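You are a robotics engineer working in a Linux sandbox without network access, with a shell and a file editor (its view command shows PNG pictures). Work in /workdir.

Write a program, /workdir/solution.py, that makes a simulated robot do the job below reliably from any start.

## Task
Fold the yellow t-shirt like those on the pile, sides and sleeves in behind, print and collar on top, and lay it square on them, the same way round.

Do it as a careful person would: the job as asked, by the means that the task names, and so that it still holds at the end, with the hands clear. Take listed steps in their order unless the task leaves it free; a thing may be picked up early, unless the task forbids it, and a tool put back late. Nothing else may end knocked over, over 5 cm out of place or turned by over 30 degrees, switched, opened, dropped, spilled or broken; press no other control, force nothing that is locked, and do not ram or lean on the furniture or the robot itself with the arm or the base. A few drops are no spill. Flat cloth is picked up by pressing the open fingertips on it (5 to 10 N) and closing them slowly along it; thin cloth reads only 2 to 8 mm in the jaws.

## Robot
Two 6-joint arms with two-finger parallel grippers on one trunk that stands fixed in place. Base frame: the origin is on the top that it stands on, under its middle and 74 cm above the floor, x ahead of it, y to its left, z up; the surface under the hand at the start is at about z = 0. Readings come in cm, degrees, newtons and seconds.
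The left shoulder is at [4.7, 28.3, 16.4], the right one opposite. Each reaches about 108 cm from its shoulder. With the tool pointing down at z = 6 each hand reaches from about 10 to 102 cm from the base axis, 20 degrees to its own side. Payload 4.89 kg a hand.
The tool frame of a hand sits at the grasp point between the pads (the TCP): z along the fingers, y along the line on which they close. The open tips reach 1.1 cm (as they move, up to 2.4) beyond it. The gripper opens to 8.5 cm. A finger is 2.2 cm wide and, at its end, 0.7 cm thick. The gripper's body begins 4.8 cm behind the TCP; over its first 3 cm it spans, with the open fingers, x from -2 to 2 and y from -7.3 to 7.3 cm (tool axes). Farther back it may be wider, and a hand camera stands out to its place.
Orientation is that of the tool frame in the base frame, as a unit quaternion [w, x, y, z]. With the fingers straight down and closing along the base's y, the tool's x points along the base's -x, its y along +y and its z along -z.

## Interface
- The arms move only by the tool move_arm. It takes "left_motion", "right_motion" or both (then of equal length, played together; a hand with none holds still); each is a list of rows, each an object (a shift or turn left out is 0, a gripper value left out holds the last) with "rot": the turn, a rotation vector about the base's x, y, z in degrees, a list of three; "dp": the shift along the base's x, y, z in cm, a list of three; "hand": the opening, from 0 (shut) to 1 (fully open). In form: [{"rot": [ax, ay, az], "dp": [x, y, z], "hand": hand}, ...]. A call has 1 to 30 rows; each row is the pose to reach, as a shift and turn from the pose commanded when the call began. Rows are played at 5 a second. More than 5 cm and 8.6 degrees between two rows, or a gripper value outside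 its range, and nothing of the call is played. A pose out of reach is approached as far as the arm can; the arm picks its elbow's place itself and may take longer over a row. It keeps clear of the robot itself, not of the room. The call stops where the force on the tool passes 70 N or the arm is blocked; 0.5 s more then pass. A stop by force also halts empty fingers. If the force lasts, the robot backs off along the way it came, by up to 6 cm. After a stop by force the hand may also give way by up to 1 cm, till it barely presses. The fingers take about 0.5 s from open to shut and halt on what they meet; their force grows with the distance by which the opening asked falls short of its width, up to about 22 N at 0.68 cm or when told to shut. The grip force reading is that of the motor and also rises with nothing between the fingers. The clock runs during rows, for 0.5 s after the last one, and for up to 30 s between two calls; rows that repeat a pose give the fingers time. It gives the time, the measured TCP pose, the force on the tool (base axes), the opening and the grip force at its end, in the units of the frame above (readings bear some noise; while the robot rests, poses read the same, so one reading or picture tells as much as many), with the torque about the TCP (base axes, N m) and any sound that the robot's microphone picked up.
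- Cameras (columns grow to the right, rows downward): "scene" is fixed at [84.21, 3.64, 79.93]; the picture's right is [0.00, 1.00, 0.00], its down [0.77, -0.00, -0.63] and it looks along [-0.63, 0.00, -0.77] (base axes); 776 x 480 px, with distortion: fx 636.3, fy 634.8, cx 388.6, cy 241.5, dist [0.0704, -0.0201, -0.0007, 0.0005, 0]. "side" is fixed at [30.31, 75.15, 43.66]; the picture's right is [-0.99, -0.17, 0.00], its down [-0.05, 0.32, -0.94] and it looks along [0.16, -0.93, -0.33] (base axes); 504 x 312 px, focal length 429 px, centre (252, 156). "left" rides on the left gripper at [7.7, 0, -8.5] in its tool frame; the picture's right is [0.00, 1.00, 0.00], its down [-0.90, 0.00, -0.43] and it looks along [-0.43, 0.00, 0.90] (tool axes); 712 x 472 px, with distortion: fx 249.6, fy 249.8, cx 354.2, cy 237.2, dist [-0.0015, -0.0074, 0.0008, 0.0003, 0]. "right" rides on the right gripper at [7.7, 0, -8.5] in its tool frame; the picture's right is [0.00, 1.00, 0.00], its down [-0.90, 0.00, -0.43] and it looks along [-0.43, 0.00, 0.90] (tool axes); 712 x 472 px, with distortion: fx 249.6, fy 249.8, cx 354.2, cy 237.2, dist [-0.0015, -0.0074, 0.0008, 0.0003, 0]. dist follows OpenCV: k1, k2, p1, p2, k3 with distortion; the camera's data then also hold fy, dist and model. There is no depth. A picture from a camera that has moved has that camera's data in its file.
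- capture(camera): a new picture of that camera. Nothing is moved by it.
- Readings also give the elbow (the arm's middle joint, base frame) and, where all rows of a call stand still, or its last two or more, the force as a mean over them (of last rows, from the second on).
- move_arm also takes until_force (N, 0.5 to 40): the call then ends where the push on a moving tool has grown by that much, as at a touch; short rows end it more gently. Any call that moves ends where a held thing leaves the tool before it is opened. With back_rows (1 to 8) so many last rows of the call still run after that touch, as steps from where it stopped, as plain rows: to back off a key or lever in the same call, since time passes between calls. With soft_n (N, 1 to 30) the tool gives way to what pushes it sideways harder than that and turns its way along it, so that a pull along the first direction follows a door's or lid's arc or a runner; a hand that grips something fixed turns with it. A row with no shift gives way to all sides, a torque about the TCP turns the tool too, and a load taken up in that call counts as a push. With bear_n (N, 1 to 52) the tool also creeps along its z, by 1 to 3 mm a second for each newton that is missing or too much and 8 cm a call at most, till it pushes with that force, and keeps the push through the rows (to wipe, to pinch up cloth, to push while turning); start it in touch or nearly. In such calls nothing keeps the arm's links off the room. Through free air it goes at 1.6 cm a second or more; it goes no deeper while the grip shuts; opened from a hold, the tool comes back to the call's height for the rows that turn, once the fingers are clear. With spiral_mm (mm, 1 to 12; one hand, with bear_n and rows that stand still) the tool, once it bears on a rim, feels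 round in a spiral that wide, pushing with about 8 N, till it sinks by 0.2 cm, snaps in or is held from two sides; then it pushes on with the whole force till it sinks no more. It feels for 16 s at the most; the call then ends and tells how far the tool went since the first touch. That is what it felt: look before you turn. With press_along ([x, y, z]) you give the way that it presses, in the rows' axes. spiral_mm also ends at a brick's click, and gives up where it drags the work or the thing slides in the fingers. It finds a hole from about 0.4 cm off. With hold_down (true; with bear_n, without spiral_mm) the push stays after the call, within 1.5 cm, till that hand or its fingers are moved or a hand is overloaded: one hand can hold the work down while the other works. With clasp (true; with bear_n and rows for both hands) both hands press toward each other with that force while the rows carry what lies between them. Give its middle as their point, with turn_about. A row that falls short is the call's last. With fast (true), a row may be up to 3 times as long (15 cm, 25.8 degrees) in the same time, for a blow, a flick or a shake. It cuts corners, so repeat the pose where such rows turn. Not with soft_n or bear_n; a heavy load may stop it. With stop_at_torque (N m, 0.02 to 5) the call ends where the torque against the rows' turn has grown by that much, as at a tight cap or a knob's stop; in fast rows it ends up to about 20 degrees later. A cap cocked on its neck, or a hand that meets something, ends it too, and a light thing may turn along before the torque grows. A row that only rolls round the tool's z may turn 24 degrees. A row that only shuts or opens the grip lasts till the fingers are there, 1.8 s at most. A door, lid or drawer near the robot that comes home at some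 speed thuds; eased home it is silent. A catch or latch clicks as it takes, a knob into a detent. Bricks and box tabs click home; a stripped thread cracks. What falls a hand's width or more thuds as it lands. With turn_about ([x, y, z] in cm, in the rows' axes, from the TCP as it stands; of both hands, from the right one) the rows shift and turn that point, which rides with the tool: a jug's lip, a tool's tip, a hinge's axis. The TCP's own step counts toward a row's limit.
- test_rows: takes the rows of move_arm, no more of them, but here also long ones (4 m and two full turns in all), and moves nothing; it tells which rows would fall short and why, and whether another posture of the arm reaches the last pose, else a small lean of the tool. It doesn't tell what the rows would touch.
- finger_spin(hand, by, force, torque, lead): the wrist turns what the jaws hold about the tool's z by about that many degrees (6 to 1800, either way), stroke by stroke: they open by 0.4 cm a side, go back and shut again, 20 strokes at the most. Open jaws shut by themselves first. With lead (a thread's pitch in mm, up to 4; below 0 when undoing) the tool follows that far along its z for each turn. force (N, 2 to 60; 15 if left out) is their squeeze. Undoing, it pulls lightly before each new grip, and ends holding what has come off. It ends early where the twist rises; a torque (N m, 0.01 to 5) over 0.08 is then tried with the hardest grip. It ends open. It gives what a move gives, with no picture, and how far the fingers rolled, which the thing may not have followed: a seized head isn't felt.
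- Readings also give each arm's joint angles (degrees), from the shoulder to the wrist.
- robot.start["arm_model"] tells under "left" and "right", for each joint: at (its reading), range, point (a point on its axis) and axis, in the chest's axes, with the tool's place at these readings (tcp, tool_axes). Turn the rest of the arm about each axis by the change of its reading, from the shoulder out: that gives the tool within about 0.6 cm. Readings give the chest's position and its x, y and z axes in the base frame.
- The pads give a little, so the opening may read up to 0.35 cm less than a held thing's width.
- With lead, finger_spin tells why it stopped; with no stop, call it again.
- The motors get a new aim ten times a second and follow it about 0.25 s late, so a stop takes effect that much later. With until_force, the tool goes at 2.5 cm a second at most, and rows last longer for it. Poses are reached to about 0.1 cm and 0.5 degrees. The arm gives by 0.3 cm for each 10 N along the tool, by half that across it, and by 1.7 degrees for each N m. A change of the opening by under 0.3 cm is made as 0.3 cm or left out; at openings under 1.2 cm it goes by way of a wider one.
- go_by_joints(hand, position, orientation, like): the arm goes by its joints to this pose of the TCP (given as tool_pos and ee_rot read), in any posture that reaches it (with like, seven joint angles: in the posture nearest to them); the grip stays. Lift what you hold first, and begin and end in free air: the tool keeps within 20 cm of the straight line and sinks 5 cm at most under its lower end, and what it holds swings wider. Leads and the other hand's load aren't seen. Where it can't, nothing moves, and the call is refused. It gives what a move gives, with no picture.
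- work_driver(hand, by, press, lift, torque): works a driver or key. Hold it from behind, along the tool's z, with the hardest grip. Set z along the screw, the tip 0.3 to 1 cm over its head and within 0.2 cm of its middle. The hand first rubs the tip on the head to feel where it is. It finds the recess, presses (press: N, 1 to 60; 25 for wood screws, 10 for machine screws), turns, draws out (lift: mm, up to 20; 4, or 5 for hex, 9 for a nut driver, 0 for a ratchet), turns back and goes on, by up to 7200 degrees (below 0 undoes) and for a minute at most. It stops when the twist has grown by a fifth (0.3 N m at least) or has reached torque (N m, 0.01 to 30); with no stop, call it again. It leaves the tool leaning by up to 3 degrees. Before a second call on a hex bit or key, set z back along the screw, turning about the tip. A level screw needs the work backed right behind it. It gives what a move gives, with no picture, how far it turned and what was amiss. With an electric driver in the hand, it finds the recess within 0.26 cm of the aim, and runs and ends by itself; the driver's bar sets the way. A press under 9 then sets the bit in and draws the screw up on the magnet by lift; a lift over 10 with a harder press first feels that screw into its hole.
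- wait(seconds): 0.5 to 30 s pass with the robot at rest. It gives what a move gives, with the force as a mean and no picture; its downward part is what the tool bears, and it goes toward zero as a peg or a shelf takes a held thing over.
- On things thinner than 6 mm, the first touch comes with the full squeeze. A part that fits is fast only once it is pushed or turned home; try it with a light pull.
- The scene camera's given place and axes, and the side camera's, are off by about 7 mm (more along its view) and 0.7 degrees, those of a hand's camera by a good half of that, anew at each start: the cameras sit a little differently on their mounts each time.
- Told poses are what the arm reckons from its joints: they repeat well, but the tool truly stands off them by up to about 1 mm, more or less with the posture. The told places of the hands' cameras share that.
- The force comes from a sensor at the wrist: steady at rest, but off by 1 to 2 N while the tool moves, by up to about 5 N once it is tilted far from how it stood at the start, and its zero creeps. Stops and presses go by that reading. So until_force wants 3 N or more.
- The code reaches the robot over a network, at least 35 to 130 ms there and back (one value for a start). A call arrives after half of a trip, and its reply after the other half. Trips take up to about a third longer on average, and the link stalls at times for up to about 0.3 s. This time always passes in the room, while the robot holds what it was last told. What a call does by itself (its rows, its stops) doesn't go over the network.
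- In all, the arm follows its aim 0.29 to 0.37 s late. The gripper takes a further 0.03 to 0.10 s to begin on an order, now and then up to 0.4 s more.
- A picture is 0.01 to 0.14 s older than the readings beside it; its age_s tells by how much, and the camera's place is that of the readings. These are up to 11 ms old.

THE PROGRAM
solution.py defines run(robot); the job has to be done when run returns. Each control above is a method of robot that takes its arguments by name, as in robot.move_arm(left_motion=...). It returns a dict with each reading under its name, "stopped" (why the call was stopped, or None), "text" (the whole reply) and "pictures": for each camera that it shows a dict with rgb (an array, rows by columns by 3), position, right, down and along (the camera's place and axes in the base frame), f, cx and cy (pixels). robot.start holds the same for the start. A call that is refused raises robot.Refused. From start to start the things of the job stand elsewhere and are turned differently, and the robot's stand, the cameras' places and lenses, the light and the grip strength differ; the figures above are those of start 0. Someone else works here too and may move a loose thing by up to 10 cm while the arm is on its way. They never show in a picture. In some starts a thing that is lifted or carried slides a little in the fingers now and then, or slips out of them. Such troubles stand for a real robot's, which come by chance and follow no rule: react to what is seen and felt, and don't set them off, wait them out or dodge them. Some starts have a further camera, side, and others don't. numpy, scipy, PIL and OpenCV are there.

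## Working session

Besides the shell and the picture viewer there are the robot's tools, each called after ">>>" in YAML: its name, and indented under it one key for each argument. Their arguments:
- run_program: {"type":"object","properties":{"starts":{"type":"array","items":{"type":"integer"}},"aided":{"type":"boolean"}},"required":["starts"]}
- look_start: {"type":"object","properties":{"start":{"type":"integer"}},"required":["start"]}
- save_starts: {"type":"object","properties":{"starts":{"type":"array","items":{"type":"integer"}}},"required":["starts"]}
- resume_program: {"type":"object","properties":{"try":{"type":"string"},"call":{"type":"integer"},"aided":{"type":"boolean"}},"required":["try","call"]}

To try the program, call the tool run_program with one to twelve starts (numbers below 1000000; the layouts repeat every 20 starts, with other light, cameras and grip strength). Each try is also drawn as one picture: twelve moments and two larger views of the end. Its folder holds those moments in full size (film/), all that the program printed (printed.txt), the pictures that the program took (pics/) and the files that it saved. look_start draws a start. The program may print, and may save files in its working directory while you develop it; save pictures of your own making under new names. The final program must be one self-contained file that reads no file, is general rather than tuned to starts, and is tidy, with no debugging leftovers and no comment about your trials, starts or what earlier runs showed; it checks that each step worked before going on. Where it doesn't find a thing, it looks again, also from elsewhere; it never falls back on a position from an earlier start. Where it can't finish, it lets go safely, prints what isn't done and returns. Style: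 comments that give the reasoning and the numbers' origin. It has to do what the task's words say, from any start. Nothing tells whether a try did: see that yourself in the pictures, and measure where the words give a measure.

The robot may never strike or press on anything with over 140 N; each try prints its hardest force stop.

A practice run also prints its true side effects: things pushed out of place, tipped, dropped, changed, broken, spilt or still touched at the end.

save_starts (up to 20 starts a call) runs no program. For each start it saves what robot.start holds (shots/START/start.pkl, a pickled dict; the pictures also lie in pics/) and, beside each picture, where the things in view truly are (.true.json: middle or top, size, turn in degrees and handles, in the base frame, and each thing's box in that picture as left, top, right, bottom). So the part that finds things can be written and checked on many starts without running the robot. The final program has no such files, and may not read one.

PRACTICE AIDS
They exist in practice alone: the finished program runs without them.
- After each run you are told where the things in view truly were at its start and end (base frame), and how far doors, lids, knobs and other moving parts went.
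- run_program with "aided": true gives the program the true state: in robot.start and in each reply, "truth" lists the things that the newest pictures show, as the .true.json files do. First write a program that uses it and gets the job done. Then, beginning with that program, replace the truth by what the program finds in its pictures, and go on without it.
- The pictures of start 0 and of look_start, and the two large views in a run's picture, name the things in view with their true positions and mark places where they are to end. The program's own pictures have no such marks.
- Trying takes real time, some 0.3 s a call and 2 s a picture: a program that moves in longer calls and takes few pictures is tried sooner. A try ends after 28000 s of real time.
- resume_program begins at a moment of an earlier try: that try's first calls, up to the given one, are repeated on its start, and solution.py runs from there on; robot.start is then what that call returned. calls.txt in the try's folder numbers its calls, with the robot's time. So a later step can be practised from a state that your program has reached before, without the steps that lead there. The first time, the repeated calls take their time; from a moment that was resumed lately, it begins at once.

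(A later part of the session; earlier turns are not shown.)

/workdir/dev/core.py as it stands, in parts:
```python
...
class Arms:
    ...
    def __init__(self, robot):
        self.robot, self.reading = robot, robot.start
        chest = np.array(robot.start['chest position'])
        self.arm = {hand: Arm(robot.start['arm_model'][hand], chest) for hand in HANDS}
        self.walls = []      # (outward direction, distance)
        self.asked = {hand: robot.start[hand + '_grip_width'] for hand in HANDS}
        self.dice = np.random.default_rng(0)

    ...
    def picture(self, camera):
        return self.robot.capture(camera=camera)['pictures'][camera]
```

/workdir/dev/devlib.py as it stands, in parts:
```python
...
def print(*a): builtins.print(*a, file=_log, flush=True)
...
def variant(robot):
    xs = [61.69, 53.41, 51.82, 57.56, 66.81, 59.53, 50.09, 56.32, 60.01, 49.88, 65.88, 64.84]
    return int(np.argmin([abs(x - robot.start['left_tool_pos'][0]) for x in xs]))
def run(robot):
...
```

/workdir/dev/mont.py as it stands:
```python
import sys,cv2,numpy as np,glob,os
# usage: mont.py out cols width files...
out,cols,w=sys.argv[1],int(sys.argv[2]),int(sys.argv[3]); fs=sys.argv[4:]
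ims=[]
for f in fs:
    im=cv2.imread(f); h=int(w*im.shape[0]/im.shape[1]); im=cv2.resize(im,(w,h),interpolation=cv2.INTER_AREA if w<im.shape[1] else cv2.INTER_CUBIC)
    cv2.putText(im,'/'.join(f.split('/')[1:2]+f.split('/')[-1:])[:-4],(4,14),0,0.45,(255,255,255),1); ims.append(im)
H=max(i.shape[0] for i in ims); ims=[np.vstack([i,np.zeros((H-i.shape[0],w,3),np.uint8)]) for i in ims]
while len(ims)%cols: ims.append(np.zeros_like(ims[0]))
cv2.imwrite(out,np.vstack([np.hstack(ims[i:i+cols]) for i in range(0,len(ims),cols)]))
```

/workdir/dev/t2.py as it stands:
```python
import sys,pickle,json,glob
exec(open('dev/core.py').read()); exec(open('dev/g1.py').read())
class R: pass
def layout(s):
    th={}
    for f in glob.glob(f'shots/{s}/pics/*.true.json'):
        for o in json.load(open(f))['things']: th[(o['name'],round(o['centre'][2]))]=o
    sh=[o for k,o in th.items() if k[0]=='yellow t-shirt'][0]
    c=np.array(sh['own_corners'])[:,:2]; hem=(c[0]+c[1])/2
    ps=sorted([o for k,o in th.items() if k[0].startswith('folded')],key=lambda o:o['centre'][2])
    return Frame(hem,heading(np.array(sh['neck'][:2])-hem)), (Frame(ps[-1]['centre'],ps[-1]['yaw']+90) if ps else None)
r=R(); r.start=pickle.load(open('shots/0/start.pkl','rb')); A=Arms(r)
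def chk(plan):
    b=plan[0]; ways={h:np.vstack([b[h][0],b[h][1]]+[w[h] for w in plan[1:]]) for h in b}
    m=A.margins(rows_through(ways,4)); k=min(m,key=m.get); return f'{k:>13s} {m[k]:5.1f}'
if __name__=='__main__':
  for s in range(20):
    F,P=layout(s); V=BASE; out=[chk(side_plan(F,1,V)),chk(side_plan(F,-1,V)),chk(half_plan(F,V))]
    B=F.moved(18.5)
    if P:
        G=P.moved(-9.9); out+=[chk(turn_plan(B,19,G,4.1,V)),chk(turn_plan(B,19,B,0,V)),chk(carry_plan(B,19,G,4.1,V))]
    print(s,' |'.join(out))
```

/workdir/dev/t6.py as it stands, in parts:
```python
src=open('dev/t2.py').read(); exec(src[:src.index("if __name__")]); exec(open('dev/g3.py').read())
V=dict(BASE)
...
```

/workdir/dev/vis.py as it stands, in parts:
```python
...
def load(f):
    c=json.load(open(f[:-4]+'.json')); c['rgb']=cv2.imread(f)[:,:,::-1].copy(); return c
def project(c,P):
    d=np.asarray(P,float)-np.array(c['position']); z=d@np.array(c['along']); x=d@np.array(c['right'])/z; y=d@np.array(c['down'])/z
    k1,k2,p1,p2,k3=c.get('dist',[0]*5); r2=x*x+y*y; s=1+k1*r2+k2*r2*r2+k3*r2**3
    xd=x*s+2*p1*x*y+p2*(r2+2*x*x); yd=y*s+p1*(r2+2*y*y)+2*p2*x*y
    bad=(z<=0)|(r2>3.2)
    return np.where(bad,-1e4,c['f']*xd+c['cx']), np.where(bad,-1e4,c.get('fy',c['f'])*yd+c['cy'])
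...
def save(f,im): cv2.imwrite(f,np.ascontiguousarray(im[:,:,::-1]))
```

>>> run_program:
  starts: [0,20,40,60,80,100,120,140,160,180,200,220]
  aided: true

```text
start 0: the program ran to its end; ended at 40 s after 21 calls; force stops 0; side effects: none; picture: runs/018_start0/film.png
truly, at the start (base frame, cm): yellow t-shirt middle [39.6, 5.7, 0.2], its own corners (two of the hem, then the upper outer ends) [[22.8, -13.4, 0.2], [16.3, 16.0, 0.3], [44.5, 30.4, 0.3], [54.4, -14.6, 0.3]], the middle of its top edge [57.2, 9.6, 0.2], 100% lying open; folded yellow t-shirt middle [42.8, -33.2, 3.0], turned -118.0 degrees; folded yellow t-shirt middle [42.5, -34.0, 1.0], turned -121.0 degrees; silk primula pot middle [74.0, 52.8, 6.5], turned -90.0 degrees
truly, at the end (base frame, cm): yellow t-shirt middle [39.1, 7.5, 0.6], its own corners (two of the hem, then the upper outer ends) [[16.6, 4.1, 0.2], [33.0, 29.3, 0.2], [47.3, 26.7, 0.2], [40.8, -18.0, 0.2]], the middle of its top edge [52.4, 3.1, 0.2], 85% lying open

start 20: the program ran to its end; ended at 48 s after 21 calls; force stops 0; side effects: none; picture: runs/018_start20/film.png
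truly, at the start (base frame, cm): yellow t-shirt middle [39.6, 5.7, 0.2], its own corners (two of the hem, then the upper outer ends) [[22.8, -13.4, 0.2], [16.3, 16.0, 0.3], [44.5, 30.4, 0.3], [54.4, -14.6, 0.3]], the middle of its top edge [57.2, 9.6, 0.2], 100% lying open; folded yellow t-shirt middle [42.8, -33.2, 3.0], turned -118.0 degrees; silk primula pot middle [74.0, 52.8, 6.5], turned -90.0 degrees; folded yellow t-shirt middle [42.5, -34.0, 1.0], turned -121.0 degrees
truly, at the end (base frame, cm): yellow t-shirt middle [37.2, 3.1, 0.2], its own corners (two of the hem, then the upper outer ends) [[16.6, -11.6, 0.2], [17.5, 18.5, 0.3], [47.3, 25.9, 0.3], [47.2, -19.9, 0.1]], the middle of its top edge [55.1, 2.9, 0.2], 100% lying open

start 40: the program ran to its end; ended at 40 s after 21 calls; force stops 0; side effects: none; picture: runs/018_start40/film.png
truly, at the start (base frame, cm): yellow t-shirt middle [39.6, 5.7, 0.2], its own corners (two of the hem, then the upper outer ends) [[22.8, -13.4, 0.2], [16.3, 16.0, 0.3], [44.5, 30.4, 0.3], [54.4, -14.6, 0.3]], the middle of its top edge [57.2, 9.6, 0.2], 100% lying open; folded yellow t-shirt middle [42.8, -33.2, 3.0], turned -118.0 degrees; folded yellow t-shirt middle [42.5, -34.0, 1.0], turned -121.0 degrees; silk primula pot middle [74.0, 52.8, 6.5], turned -90.0 degrees
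truly, at the end (base frame, cm): yellow t-shirt middle [37.4, 3.2, 0.2], its own corners (two of the hem, then the upper outer ends) [[16.9, -11.9, 0.2], [17.1, 18.3, 0.3], [47.7, 26.1, 0.3], [47.5, -19.7, 0.1]], the middle of its top edge [55.4, 3.1, 0.2], 100% lying open

start 60: the program ran to its end; ended at 38 s after 21 calls; force stops 0; side effects: none; picture: runs/018_start60/film.png
truly, at the start (base frame, cm): yellow t-shirt middle [39.6, 5.7, 0.2], its own corners (two of the hem, then the upper outer ends) [[22.8, -13.4, 0.2], [16.3, 16.0, 0.3], [44.5, 30.4, 0.3], [54.4, -14.6, 0.3]], the middle of its top edge [57.2, 9.6, 0.2], 100% lying open; folded yellow t-shirt middle [42.8, -33.2, 3.0], turned -118.0 degrees; folded yellow t-shirt middle [42.5, -34.0, 1.0], turned -121.0 degrees; silk primula pot middle [74.0, 52.8, 6.5], turned -90.0 degrees
truly, at the end (base frame, cm): yellow t-shirt middle [36.3, 5.5, 0.5], its own corners (two of the hem, then the upper outer ends) [[13.7, -0.8, 0.2], [27.6, 25.9, 0.2], [44.4, 25.3, 0.1], [40.5, -18.5, 0.2]], the middle of its top edge [51.6, 2.5, 0.2], 89% lying open

start 80: the program ran to its end; ended at 43 s after 21 calls; force stops 0; side effects: none; picture: runs/018_start80/film.png
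truly, at the start (base frame, cm): yellow t-shirt middle [39.6, 5.7, 0.2], its own corners (two of the hem, then the upper outer ends) [[22.8, -13.4, 0.2], [16.3, 16.0, 0.3], [44.5, 30.4, 0.3], [54.4, -14.6, 0.3]], the middle of its top edge [57.2, 9.6, 0.2], 100% lying open; silk primula pot middle [74.0, 52.8, 6.5], turned -90.0 degrees; folded yellow t-shirt middle [42.8, -33.2, 3.0], turned -118.0 degrees; folded yellow t-shirt middle [42.5, -34.0, 1.0], turned -121.0 degrees
truly, at the end (base frame, cm): yellow t-shirt middle [37.3, 2.9, 0.2], its own corners (two of the hem, then the upper outer ends) [[16.4, -11.4, 0.2], [17.8, 18.6, 0.2], [47.4, 25.6, 0.3], [46.8, -20.3, 0.1]], the middle of its top edge [55.2, 2.6, 0.2], 100% lying open

start 100: the program ran to its end; ended at 45 s after 21 calls; force stops 0; side effects: none; picture: runs/018_start100/film.png
truly, at the start (base frame, cm): yellow t-shirt middle [39.6, 5.7, 0.2], its own corners (two of the hem, then the upper outer ends) [[22.8, -13.4, 0.2], [16.3, 16.0, 0.3], [44.5, 30.4, 0.3], [54.4, -14.6, 0.3]], the middle of its top edge [57.2, 9.6, 0.2], 100% lying open; folded yellow t-shirt middle [42.8, -33.2, 3.0], turned -118.0 degrees; silk primula pot middle [74.0, 52.8, 6.5], turned -90.0 degrees; folded yellow t-shirt middle [42.5, -34.0, 1.0], turned -121.0 degrees
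truly, at the end (base frame, cm): yellow t-shirt middle [37.2, 3.5, 0.2], its own corners (two of the hem, then the upper outer ends) [[16.2, -10.5, 0.2], [18.3, 19.5, 0.3], [47.4, 26.1, 0.2], [46.5, -19.9, 0.2]], the middle of its top edge [54.9, 3.0, 0.2], 100% lying open

start 120: the program ran to its end; ended at 40 s after 21 calls; force stops 0; side effects: none; picture: runs/018_start120/film.png
truly, at the start (base frame, cm): yellow t-shirt middle [39.6, 5.7, 0.2], its own corners (two of the hem, then the upper outer ends) [[22.8, -13.4, 0.2], [16.3, 16.0, 0.3], [44.5, 30.4, 0.3], [54.4, -14.6, 0.3]], the middle of its top edge [57.2, 9.6, 0.2], 100% lying open; folded yellow t-shirt middle [42.8, -33.2, 3.0], turned -118.0 degrees; folded yellow t-shirt middle [42.5, -34.0, 1.0], turned -121.0 degrees; silk primula pot middle [74.0, 52.8, 6.5], turned -90.0 degrees
truly, at the end (base frame, cm): yellow t-shirt middle [39.2, 7.6, 0.5], its own corners (two of the hem, then the upper outer ends) [[16.5, 3.9, 0.2], [32.4, 29.5, 0.2], [47.4, 26.7, 0.1], [41.0, -17.8, 0.3]], the middle of its top edge [52.8, 3.2, 0.2], 87% lying open

start 140: the program ran to its end; ended at 50 s after 22 calls; force stops 0; side effects: none; picture: runs/018_start140/film.png
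truly, at the start (base frame, cm): yellow t-shirt middle [39.6, 5.7, 0.2], its own corners (two of the hem, then the upper outer ends) [[22.8, -13.4, 0.2], [16.3, 16.0, 0.3], [44.5, 30.4, 0.3], [54.4, -14.6, 0.3]], the middle of its top edge [57.2, 9.6, 0.2], 100% lying open; folded yellow t-shirt middle [42.8, -33.2, 3.0], turned -118.0 degrees; folded yellow t-shirt middle [42.5, -34.0, 1.0], turned -121.0 degrees; silk primula pot middle [74.0, 52.8, 6.5], turned -90.0 degrees
truly, at the end (base frame, cm): yellow t-shirt middle [37.1, 3.1, 0.2], its own corners (two of the hem, then the upper outer ends) [[16.5, -11.4, 0.2], [17.7, 18.7, 0.2], [47.3, 25.9, 0.2], [46.8, -20.0, 0.1]], the middle of its top edge [54.8, 2.9, 0.2], 100% lying open

start 160: the program ran to its end; ended at 40 s after 21 calls; force stops 0; side effects: none; picture: runs/018_start160/film.png
truly, at the start (base frame, cm): yellow t-shirt middle [39.6, 5.7, 0.2], its own corners (two of the hem, then the upper outer ends) [[22.8, -13.4, 0.2], [16.3, 16.0, 0.3], [44.5, 30.4, 0.3], [54.4, -14.6, 0.3]], the middle of its top edge [57.2, 9.6, 0.2], 100% lying open; folded yellow t-shirt middle [42.8, -33.2, 3.0], turned -118.0 degrees; folded yellow t-shirt middle [42.5, -34.0, 1.0], turned -121.0 degrees; silk primula pot middle [74.0, 52.8, 6.5], turned -90.0 degrees
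truly, at the end (base frame, cm): yellow t-shirt middle [37.6, 3.2, 0.2], its own corners (two of the hem, then the upper outer ends) [[17.1, -11.7, 0.2], [17.4, 18.4, 0.2], [48.1, 25.7, 0.2], [47.6, -19.5, 0.1]], the middle of its top edge [55.5, 3.0, 0.2], 100% lying open

start 180: the program ran to its end; ended at 39 s after 21 calls; force stops 0; side effects: none; picture: runs/018_start180/film.png
truly, at the start (base frame, cm): yellow t-shirt middle [39.6, 5.7, 0.2], its own corners (two of the hem, then the upper outer ends) [[22.8, -13.4, 0.2], [16.3, 16.0, 0.3], [44.5, 30.4, 0.3], [54.4, -14.6, 0.3]], the middle of its top edge [57.2, 9.6, 0.2], 100% lying open; folded yellow t-shirt middle [42.8, -33.2, 3.0], turned -118.0 degrees; folded yellow t-shirt middle [42.5, -34.0, 1.0], turned -121.0 degrees; silk primula pot middle [74.0, 52.8, 6.5], turned -90.0 degrees
truly, at the end (base frame, cm): yellow t-shirt middle [36.8, 5.4, 0.5], its own corners (two of the hem, then the upper outer ends) [[13.8, 0.0, 0.2], [29.4, 25.8, 0.2], [46.6, 24.8, 0.4], [41.1, -18.3, 0.2]], the middle of its top edge [52.2, 1.4, 0.2], 89% lying open

start 200: the program ran to its end; ended at 41 s after 21 calls; force stops 0; side effects: none; picture: runs/018_start200/film.png
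truly, at the start (base frame, cm): yellow t-shirt middle [39.6, 5.7, 0.2], its own corners (two of the hem, then the upper outer ends) [[22.8, -13.4, 0.2], [16.3, 16.0, 0.3], [44.5, 30.4, 0.3], [54.4, -14.6, 0.3]], the middle of its top edge [57.2, 9.6, 0.2], 100% lying open; silk primula pot middle [74.0, 52.8, 6.5], turned -90.0 degrees; folded yellow t-shirt middle [42.8, -33.2, 3.0], turned -118.0 degrees; folded yellow t-shirt middle [42.5, -34.0, 1.0], turned -121.0 degrees
truly, at the end (base frame, cm): yellow t-shirt middle [37.1, 3.3, 0.2], its own corners (two of the hem, then the upper outer ends) [[16.4, -11.0, 0.2], [18.0, 19.1, 0.2], [47.1, 26.0, 0.2], [46.4, -19.8, 0.1]], the middle of its top edge [55.0, 3.0, 0.2], 100% lying open

start 220: the program ran to its end; ended at 46 s after 22 calls; force stops 0; side effects: none; picture: runs/018_start220/film.png
truly, at the start (base frame, cm): yellow t-shirt middle [39.6, 5.7, 0.2], its own corners (two of the hem, then the upper outer ends) [[22.8, -13.4, 0.2], [16.3, 16.0, 0.3], [44.5, 30.4, 0.3], [54.4, -14.6, 0.3]], the middle of its top edge [57.2, 9.6, 0.2], 100% lying open; silk primula pot middle [74.0, 52.8, 6.5], turned -90.0 degrees; folded yellow t-shirt middle [42.8, -33.2, 3.0], turned -118.0 degrees; folded yellow t-shirt middle [42.5, -34.0, 1.0], turned -121.0 degrees
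truly, at the end (base frame, cm): yellow t-shirt middle [37.1, 3.7, 0.2], its own corners (two of the hem, then the upper outer ends) [[16.0, -10.1, 0.2], [18.5, 20.0, 0.3], [47.4, 26.1, 0.2], [46.1, -19.7, 0.2]], the middle of its top edge [54.7, 3.0, 0.2], 100% lying open
```

```bash
cd /workdir; for s in 0 20 40 60 80 100 120 140 160 180 200 220; do echo $s $(head -1 runs/018_start$s/log.txt); grep -h "TRUTH\|Trouble" runs/018_start$s/log.txt | cut -c1-150; done; python3 - <<'E'
import glob,cv2,numpy as np
rows=[]
for grp in ((0,20,40,60,80,100),(120,140,160,180,200,220)):
  for i in (1,2,3):
    r=[]
    for s in grp:
        fs=sorted(glob.glob(f'runs/018_start{s}/pics/*_right.png'))
        im=cv2.imread(fs[i])[70:330,190:520].copy() if i<len(fs) else np.zeros((260,330,3),'u1'); im=cv2.resize(im,(280,220)); cv2.putText(im,str(s),(3,14),0,0.5,(255,255,255),1); r.append(im)
    rows.append(np.hstack(r))
cv2.imwrite('pics/m.png',np.vstack(rows))
E
```

```text
0 {'spot': 'A', 'force': 4}
   TRUTH  own [  0.3 -15.6   0.2] [-0.1 14.5  0.2] [30.4 22.9  0.2] [ 30.7 -23.1   0.2] neck [38.4 -0.   0.2] top 0.9 open 1.0
   TRUTH  own [  6.3 -19.1   0.2] [ 0.2 10.5  0.2] [30.3 22.9  0.3] [ 30.4 -23.    0.2] neck [38.3 -0.   0.2] top 3.0 open 0.99
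   TRUTH  own [-0.4  1.1  0.2] [16.  26.3  0.2] [30.3 23.7  0.2] [ 23.8 -21.    0.2] neck [35.4  0.1  0.2] top 2.9 open 0.85
20 {'spot': 'B', 'force': 4}
   TRUTH  own [ -0.  -15.2   0.2] [-0.  14.9  0.2] [30.4 22.8  0.1] [ 30.3 -23.1   0.2] neck [38.2 -0.1  0.2] top 0.8 open 1.0
   TRUTH  own [  0.8 -15.6   0.2] [-0.2 14.6  0.2] [29.7 23.1  0.2] [ 31.1 -22.6   0.2] neck [38.3  0.4  0.2] top 0.8 open 1.0
   TRUTH  own [ -0.4 -14.6   0.2] [ 0.5 15.5  0.3] [30.3 22.9  0.3] [ 30.2 -22.9   0.1] neck [38.1 -0.1  0.2] top 0.8 open 1.0
40 {'spot': 'C', 'force': 4}
   TRUTH  own [ -0.1 -15.1   0.2] [ 0.1 14.9  0.2] [30.6 22.8  0.2] [ 30.4 -23.3   0.2] neck [38.4 -0.2  0.2] top 0.8 open 1.0
   TRUTH  own [  0.  -15.    0.2] [-0.  14.9  0.2] [30.5 23.1  0.2] [ 30.6 -22.8   0.2] neck [38.5  0.2  0.2] top 0.7 open 1.0
   TRUTH  own [ -0.1 -14.9   0.2] [ 0.1 15.3  0.3] [30.7 23.1  0.3] [ 30.5 -22.7   0.1] neck [38.4  0.1  0.2] top 0.7 open 1.0
60 {'spot': 'D', 'force': 4}
   TRUTH  own [  0.4 -15.7   0.2] [-0.  14.4  0.2] [30.9 21.7  0.1] [ 26.7 -23.7   0.2] neck [37.3 -1.7  0.2] top 2.0 open 1.0
   TRUTH  own [ 11.7 -21.7   0.2] [-3.1  4.4  0.2] [16.3 23.3  0.2] [ 36.2 -16.4   0.2] neck [34.4  7.5  0.2] top 3.1 open 0.92
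   TRUTH  own [-3.3 -3.8  0.2] [10.6 22.9  0.2] [27.4 22.3  0.1] [ 23.5 -21.5   0.2] neck [34.6 -0.5  0.2] top 3.7 open 0.89
80 {'spot': 'E', 'force': 4}
   TRUTH  own [ -0.  -15.2   0.2] [-0.1 14.9  0.2] [30.4 22.7  0.1] [ 29.9 -23.1   0.2] neck [38.1 -0.3  0.2] top 0.7 open 1.0
   TRUTH  own [  0.7 -15.4   0.2] [-0.2 14.7  0.2] [28.3 23.3  0.2] [ 31.  -22.5   0.3] neck [37.8  0.9  0.2] top 1.4 open 1.0
   TRUTH  own [ -0.6 -14.4   0.2] [ 0.8 15.6  0.2] [30.4 22.6  0.3] [ 29.8 -23.3   0.1] neck [38.2 -0.4  0.2] top 0.7 open 1.0
100 {'spot': 'F', 'force': 4}
   TRUTH  own [  0.1 -15.2   0.2] [ 0.1 14.9  0.2] [30.6 22.9  0.2] [ 30.5 -23.2   0.2] neck [38.3 -0.1  0.2] top 0.8 open 1.0
   TRUTH  own [  1.  -15.7   0.2] [-0.2 14.5  0.2] [30.4 23.1  0.2] [ 30.6 -22.9   0.2] neck [38.3  0.1  0.2] top 0.7 open 1.0
   TRUTH  own [ -0.8 -13.5   0.2] [ 1.3 16.5  0.3] [30.4 23.1  0.2] [ 29.5 -22.9   0.2] neck [37.9  0.   0.2] top 1.0 open 1.0
120 {'spot': 'A', 'force': 8}
   TRUTH  own [  0.4 -15.7   0.2] [-0.1 14.4  0.2] [30.5 22.7  0.2] [ 30.5 -23.2   0.1] neck [38.4 -0.2  0.2] top 0.9 open 1.0
   TRUTH  own [  5.6 -18.7   0.2] [ 0.1 10.9  0.2] [30.2 22.9  0.3] [ 29.9 -22.8   0.2] neck [38.2 -0.   0.2] top 2.8 open 0.99
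   TRUTH  own [-0.5  0.9  0.2] [15.4 26.5  0.2] [30.4 23.7  0.1] [ 24.  -20.8   0.3] neck [35.8  0.2  0.2] top 3.0 open 0.87
140 {'spot': 'B', 'force': 8}
   TRUTH  own [ -0.  -15.2   0.2] [-0.1 14.8  0.2] [30.  22.9  0.1] [ 30.2 -23.    0.2] neck [38.2  0.   0.2] top 0.9 open 1.0
   TRUTH  own [  1.  -15.7   0.2] [-0.2 14.3  0.2] [29.2 23.2  0.2] [ 31.1 -22.5   0.2] neck [38.   0.6  0.2] top 0.8 open 1.0
   TRUTH  own [ -0.5 -14.4   0.2] [ 0.7 15.7  0.2] [30.3 22.9  0.2] [ 29.8 -23.    0.1] neck [37.8 -0.1  0.2] top 0.8 open 1.0
160 {'spot': 'C', 'force': 8}
   TRUTH  own [ -0.2 -15.1   0.2] [-0.1 14.7  0.2] [30.4 22.7  0.2] [ 30.  -23.3   0.2] neck [38.2 -0.4  0.2] top 0.8 open 1.0
   TRUTH  own [  0.2 -15.    0.2] [-0.2 14.7  0.2] [30.3 23.1  0.2] [ 31.  -22.3   0.2] neck [38.4  0.4  0.2] top 0.7 open 1.0
   TRUTH  own [  0.1 -14.7   0.2] [ 0.4 15.4  0.2] [31.1 22.7  0.2] [ 30.6 -22.5   0.1] neck [38.5  0.   0.2] top 0.8 open 1.0
180 {'spot': 'D', 'force': 8}
   TRUTH  own [  0.3 -15.5   0.2] [-0.  14.4  0.2] [30.5 22.3  0.1] [ 29.2 -23.4   0.2] neck [38.  -0.8  0.2] top 0.9 open 1.0
   TRUTH  own [  9.6 -21.4   0.2] [-2.4  5.1  0.2] [17.7 23.2  0.2] [ 35.9 -17.1   0.2] neck [35.1  6.5  0.2] top 3.0 open 0.92
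   TRUTH  own [-3.2 -3.   0.2] [12.4 22.8  0.2] [29.6 21.8  0.4] [ 24.1 -21.3   0.2] neck [35.2 -1.6  0.2] top 3.2 open 0.89
200 {'spot': 'E', 'force': 8}
   TRUTH  own [  0.1 -15.2   0.2] [-0.1 14.9  0.2] [30.1 22.8  0.1] [ 29.7 -23.1   0.2] neck [38.  -0.3  0.2] top 0.8 open 1.0
   TRUTH  own [  1.  -15.6   0.2] [-0.3 14.4  0.2] [29.3 23.2  0.1] [ 30.4 -22.6   0.2] neck [38.   0.5  0.2] top 0.8 open 1.0
   TRUTH  own [ -0.6 -14.    0.2] [ 1.  16.1  0.2] [30.1 23.   0.2] [ 29.4 -22.8   0.1] neck [38.   0.   0.2] top 0.8 open 1.0
220 {'spot': 'F', 'force': 8}
   TRUTH  own [  0.  -15.4   0.2] [-0.2 14.6  0.2] [30.1 22.8  0.1] [ 30.3 -23.1   0.2] neck [38.2 -0.1  0.2] top 0.8 open 1.0
   TRUTH  own [  1.6 -16.2   0.2] [-0.4 13.8  0.2] [30.  23.1  0.1] [ 30.5 -22.8   0.2] neck [38.2  0.2  0.2] top 0.9 open 1.0
   TRUTH  own [ -1.  -13.1   0.2] [ 1.5 17.   0.3] [30.4 23.1  0.2] [ 29.1 -22.7   0.2] neck [37.7  0.   0.2] top 1.1 open 1.0
```

View /workdir/pics/m.png

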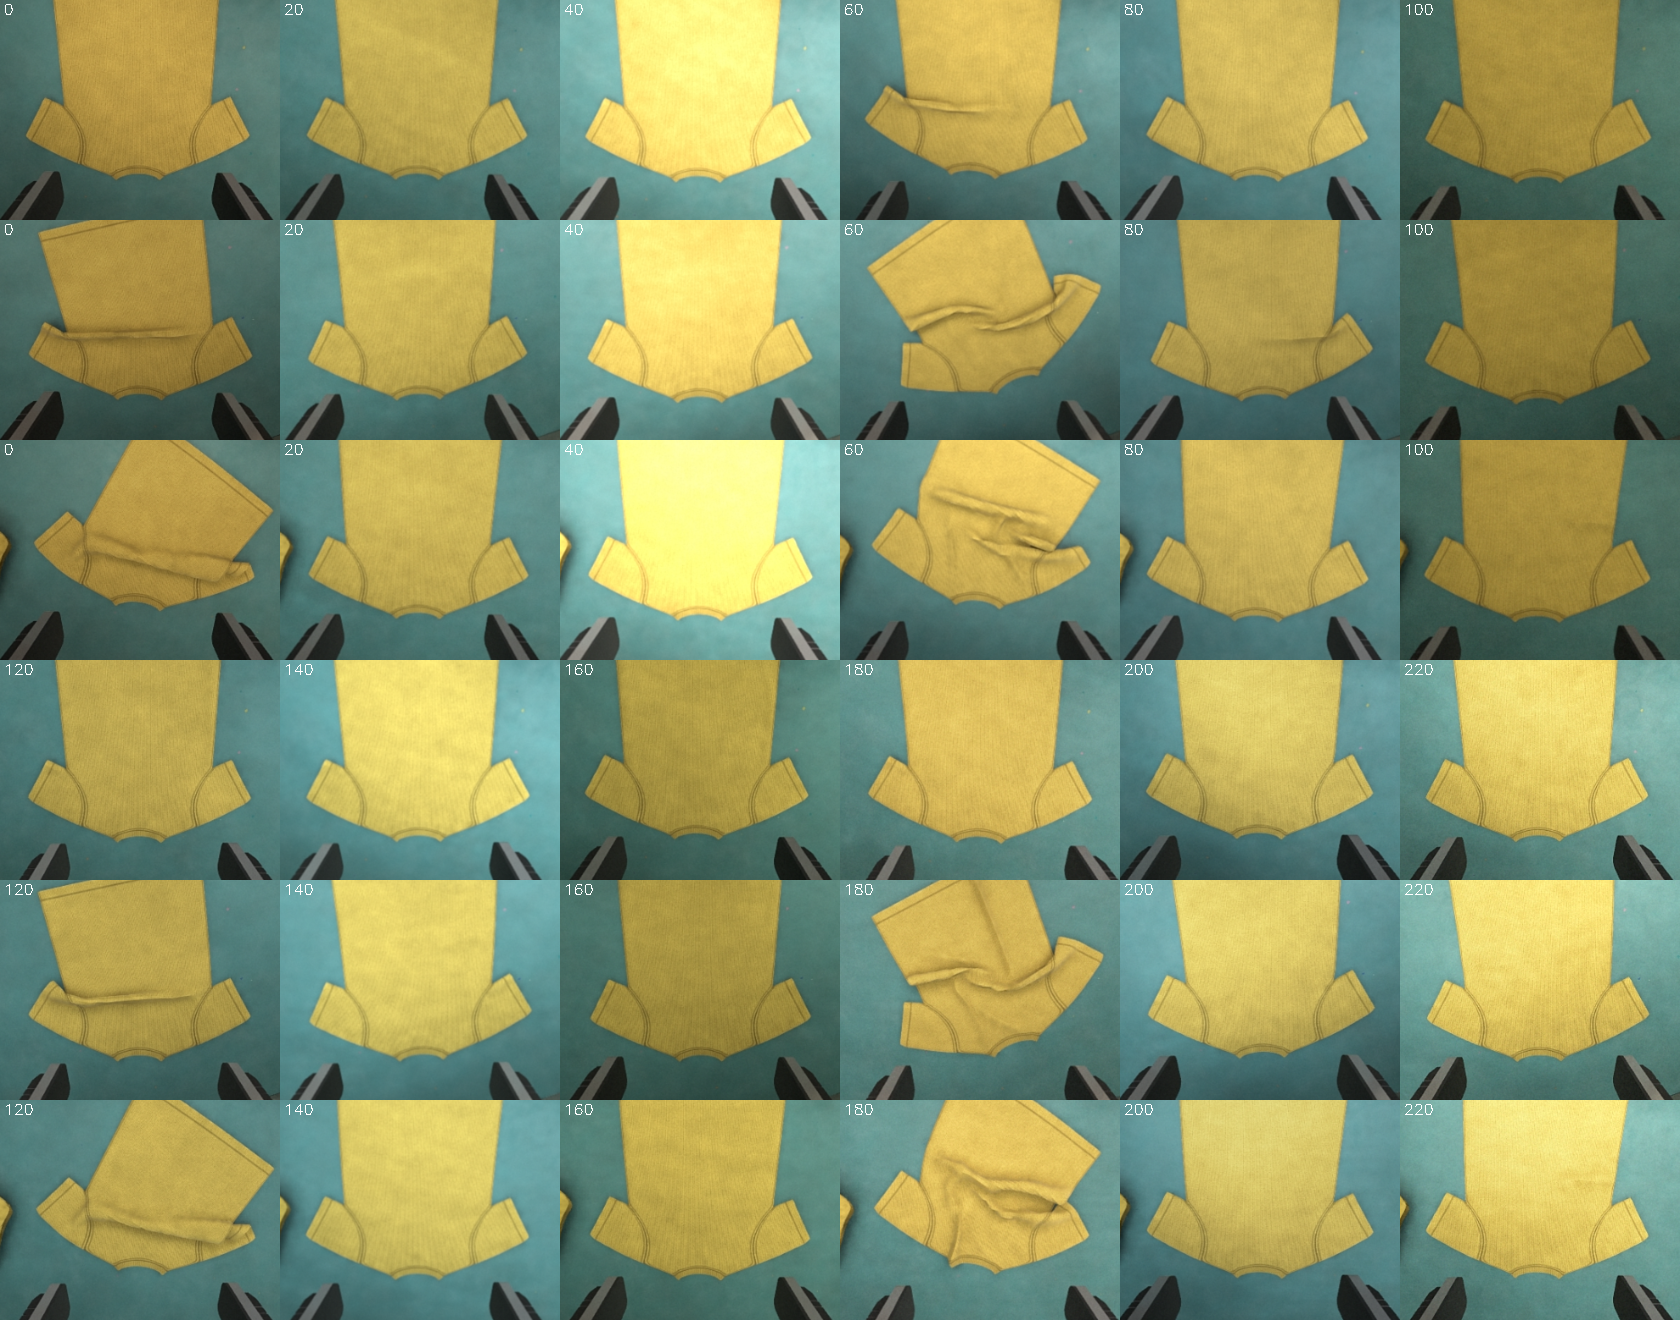

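```bash
cd /workdir; ls shots/4/pics shots/6/pics runs/002_start4/pics runs/003_start6/pics 2>/dev/null | grep png | tr '\n' ' '; python3 dev/mont.py pics/m.png 3 620 shots/4/pics/*scene.png shots/4/pics/*right.png shots/4/pics/*left.png shots/6/pics/*scene.png shots/6/pics/*right.png shots/6/pics/*left.png runs/002_start4/film/*00*.png runs/003_start6/film/*00*.png; ls runs/002_start4/film | head -30; python3 - <<'E'
src=open('dev/t2.py').read(); exec(src[:src.index("if __name__")])
for s in range(20):
    F,P=layout(s); st=pickle.load(open(f'shots/{s}/start.pkl','rb')); c=st['pictures']['scene']
    print(s,F.origin.round(0),round(F.yaw),'pile',P and (P.origin.round(0),round(P.yaw)),'scene',np.round(c['position']),np.round(c['along'],2),np.round(st['left_tool_pos']),np.round(st['right_tool_pos']))
E
```

```text
000_left.png 000_right.png 000_scene.png 000_side.png 000_left.png 000_right.png 000_scene.png 000_side.png 000_left.png 000_right.png 000_scene.png 000_side.png 000_left.png 000_right.png 000_scene.png 000_side.png 0 [20.  1.] 12 pile (array([ 43., -33.]), -28) scene [84.  4. 80.] [-0.63  0.   -0.77] [62. 23. 29.] [ 58. -18.  26.]
1 [17. 14.] 1 pile (array([ 46., -28.]), -6) scene [85. 26. 81.] [-0.62 -0.11 -0.78] [60. 44. 32.] [56. -5. 30.]
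2 [27. -8.] 9 pile (array([ 44., -39.]), -17) scene [24. 59. 61.] [ 0.2  -0.84 -0.5 ] [53. 18. 34.] [ 49. -27.  33.]
3 [13. -7.] 2 pile (array([ 33., -45.]), 27) scene [45. 46. 80.] [-0.33 -0.58 -0.75] [58. 16. 25.] [ 63. -27.  28.]
4 [13. 23.] -53 pile None scene [98. 51. 60.] [-0.78 -0.47 -0.42] [53. 42. 30.] [47. -5. 34.]
5 [24. 12.] -2 pile (array([ 28., -36.]), 12) scene [88. -4. 72.] [-0.71  0.13 -0.69] [50. 26. 28.] [ 54. -17.  34.]
6 [21. 23.] -68 pile None scene [123.  69.  82.] [-0.69 -0.52 -0.5 ] [60. 38. 24.] [ 46. -12.  24.]
7 [18. 11.] 1 pile (array([ 36., -31.]), -4) scene [13. 79. 63.] [ 0.37 -0.77 -0.52] [55. 45. 29.] [56. -7. 26.]
8 [18. -1.] 8 pile (array([ 28., -30.]), 36) scene [89.  7. 85.] [-0.6  -0.02 -0.8 ] [67. 33. 25.] [ 52. -21.  33.]
9 [12. -8.] 8 pile (array([ 35., -49.]), 19) scene [20. 57. 60.] [ 0.18 -0.83 -0.53] [55. 13. 32.] [ 50. -39.  23.]
10 [23. -3.] 20 pile (array([ 52., -40.]), -20) scene [ 90. -26.  68.] [-0.61  0.49 -0.62] [63. 25. 24.] [ 53. -18.  29.]
11 [10.  0.] -8 pile (array([ 39., -39.]), -9) scene [ 95. -57. 107.] [-0.41  0.48 -0.77] [62. 24. 26.] [ 60. -34.  26.]
12 [21. 15.] -15 pile (array([ 27., -24.]), -27) scene [105.  15. 112.] [-0.6  -0.02 -0.8 ] [62. 39. 28.] [ 55. -13.  29.]
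13 [12. -1.] -7 pile (array([ 35., -45.]), 7) scene [ 32. -61.  82.] [ 0.01  0.7  -0.71] [56.  5. 34.] [ 51. -36.  24.]
14 [ 11. -11.] 7 pile None scene [88.  9. 76.] [-0.64 -0.37 -0.67] [64. 10. 27.] [ 65. -28.  26.]
15 [16. -2.] 1 pile (array([ 49., -38.]), -12) scene [ 90. -10.  75.] [-0.69  0.25 -0.68] [58. 34. 24.] [ 51. -22.  32.]
16 [15. -6.] -2 pile (array([ 36., -46.]), 29) scene [86.  1. 82.] [-0.61 -0.05 -0.79] [64. 22. 28.] [ 63. -25.  27.]
17 [16.  6.] -12 pile (array([ 34., -38.]), 24) scene [93. 14. 79.] [-0.71 -0.05 -0.7 ] [63. 35. 32.] [ 54. -16.  34.]
18 [20.  4.] -23 pile (array([ 33., -52.]), 16) scene [21. 32. 79.] [ 0.23 -0.62 -0.75] [56.  6. 31.] [ 56. -37.  28.]
19 [23. -0.] -9 pile (array([ 51., -44.]), 29) scene [35. 59. 58.] [ 0.03 -0.86 -0.51] [54. 15. 32.] [ 65. -38.  24.][ WARN:0@0.109] global loadsave.cpp:275 findDecoder imread_('runs/002_start4/film/*00*.png'): can't open/read file: check file path/integrity
Traceback (most recent call last):
  File "/workdir/dev/mont.py", line 6, in <module>
    im=cv2.imread(f); h=int(w*im.shape[0]/im.shape[1]); im=cv2.resize(im,(w,h),interpolation=cv2.INTER_AREA if w<im.shape[1] else cv2.INTER_CUBIC)
                              ^^^^^^^^
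AttributeError: 'NoneType' object has no attribute 'shape'
ls: cannot access 'runs/002_start4/film': No such file or directory
```

View /workdir/pics/m.png

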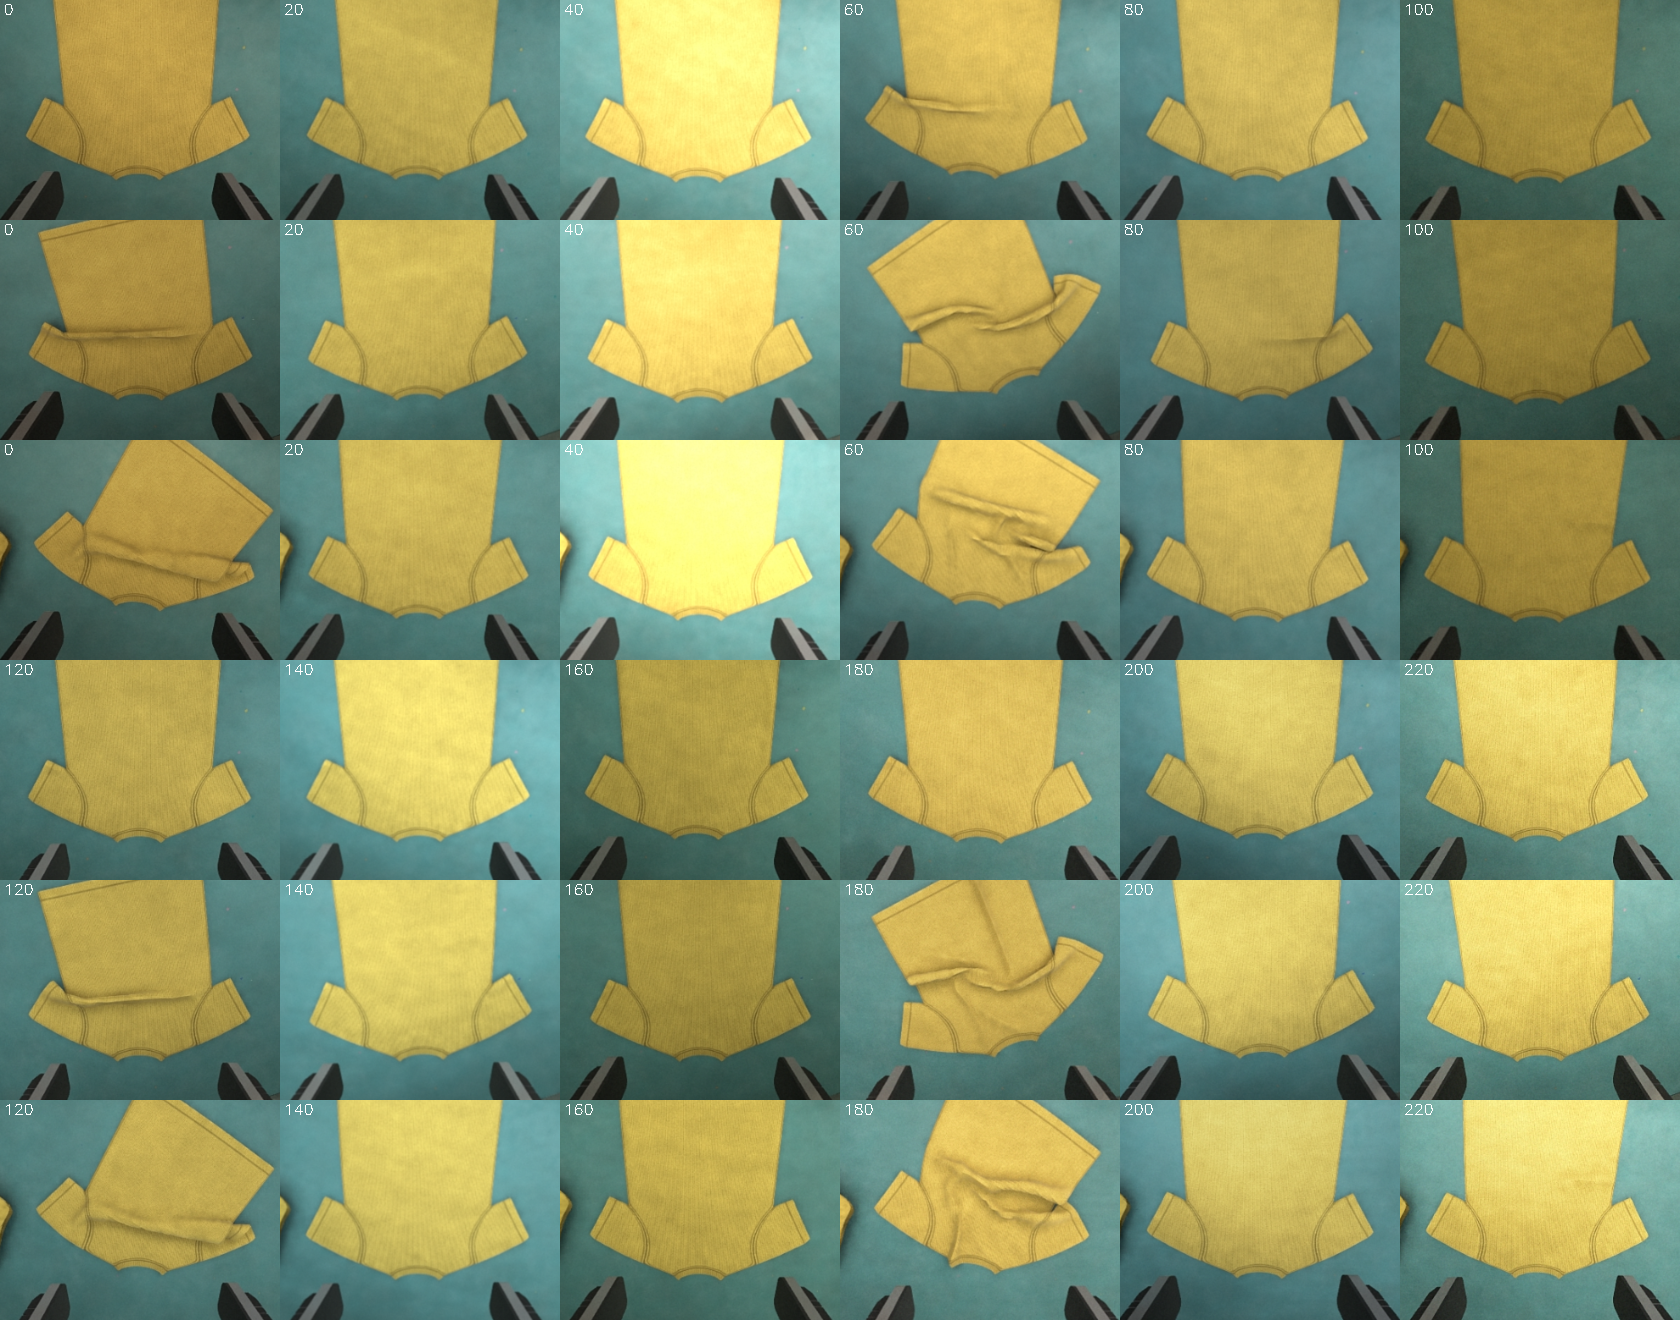

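```bash
cd /workdir; python3 dev/mont.py pics/m.png 4 480 shots/4/pics/*scene.png shots/4/pics/*side.png shots/4/pics/*right.png shots/4/pics/*left.png shots/6/pics/*scene.png shots/6/pics/*side.png shots/6/pics/*right.png shots/6/pics/*left.png shots/12/pics/*scene.png shots/12/pics/*side.png shots/12/pics/*right.png shots/12/pics/*left.png
```

```text
(no output)
```

View /workdir/pics/m.png

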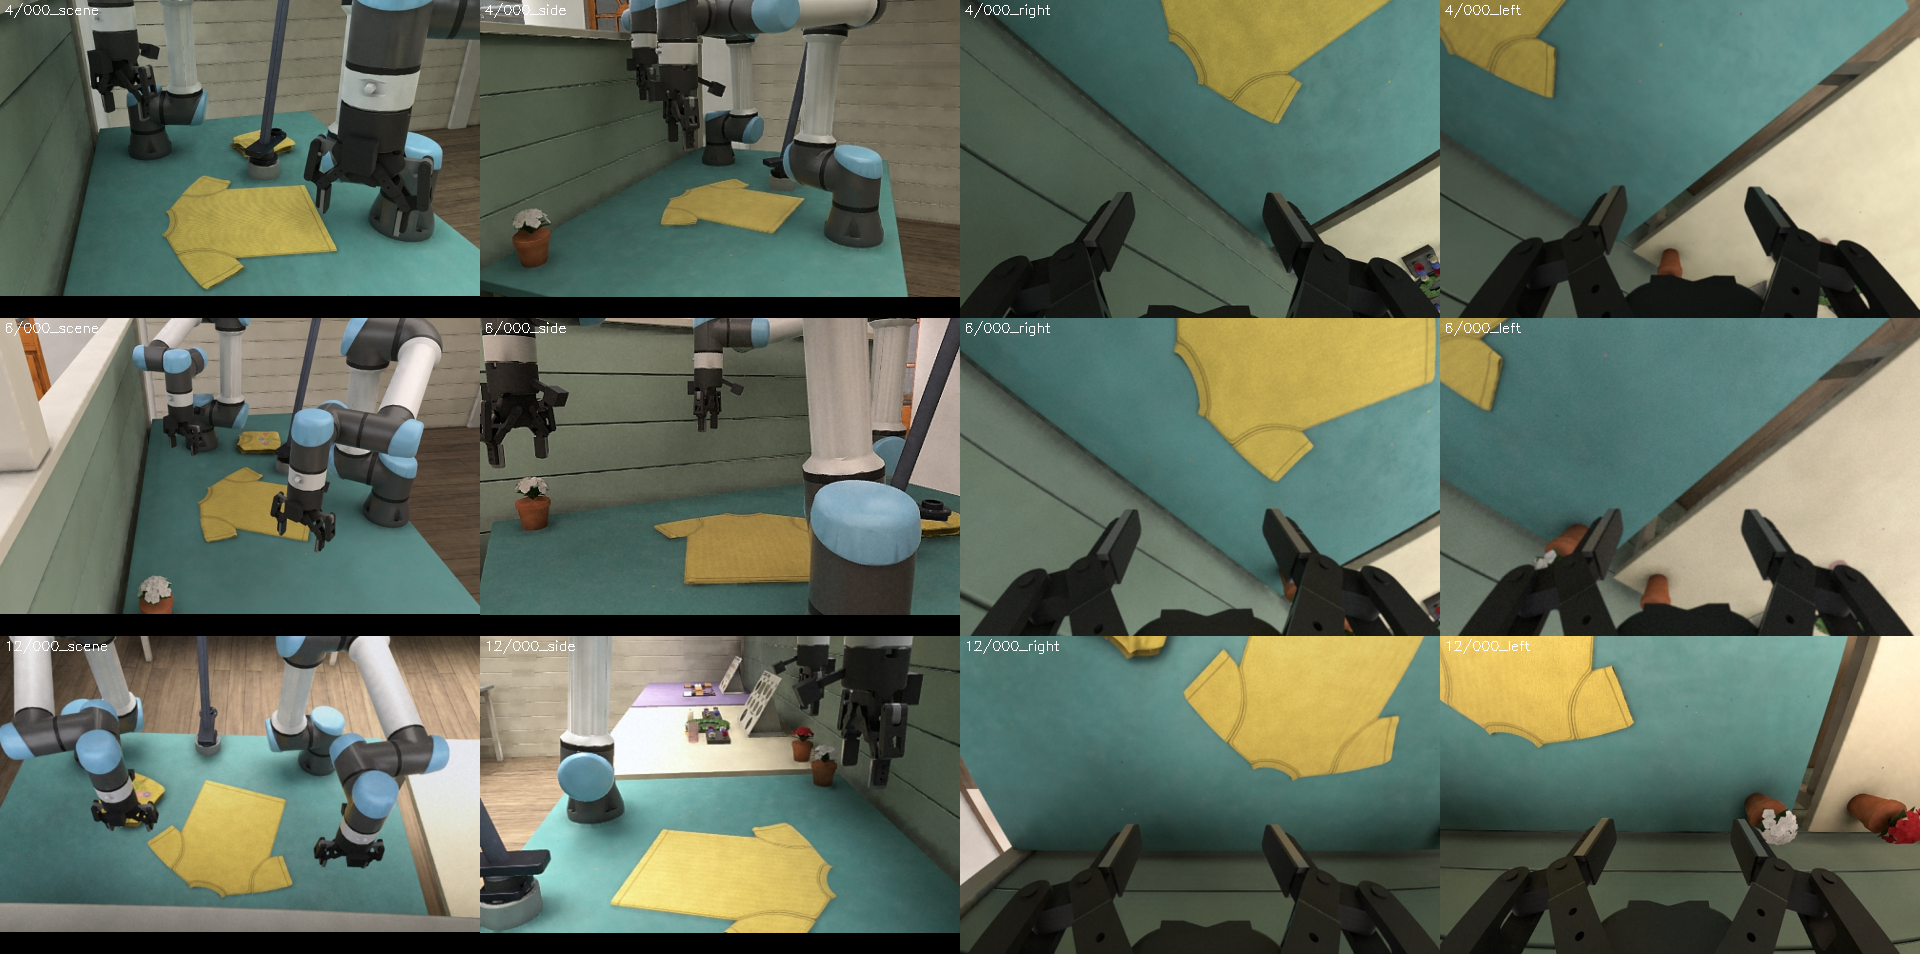

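```bash
cd /workdir; python3 - <<'E'
import sys,glob; sys.path.insert(0,'dev')
from vis import *
ims=[]
for f in ('shots/4/pics/000_scene.png','shots/7/pics/000_scene.png','shots/9/pics/000_scene.png','shots/13/pics/000_scene.png','shots/6/pics/000_side.png','shots/12/pics/000_side.png'):
    c=load(f); res=8
    Z,X=np.meshgrid(np.arange(65,-5,-1/res),np.arange(-25,15,1/res),indexing='ij')
    x,y=project(c,np.dstack([X,0*X,Z])); im=cv2.remap(c['rgb'],x.astype('f4'),y.astype('f4'),cv2.INTER_CUBIC)
    im=np.clip(im*1.6,0,255).astype('u1')
    for a in range(-20,15,5): cv2.line(im,((a+25)*res,0),((a+25)*res,70*res),(255,255,255) if a else (255,0,0),1); cv2.putText(im,str(a),((a+25)*res,12),0,0.4,(255,255,0),1)
    for z in range(0,65,10): cv2.line(im,(0,(65-z)*res),(40*res,(65-z)*res),(255,255,255),1); cv2.putText(im,str(z),(0,(65-z)*res),0,0.4,(255,255,0),1)
    ims.append(im)
save('pics/m.png',np.hstack(ims))
E
```

```text
(no output)
```

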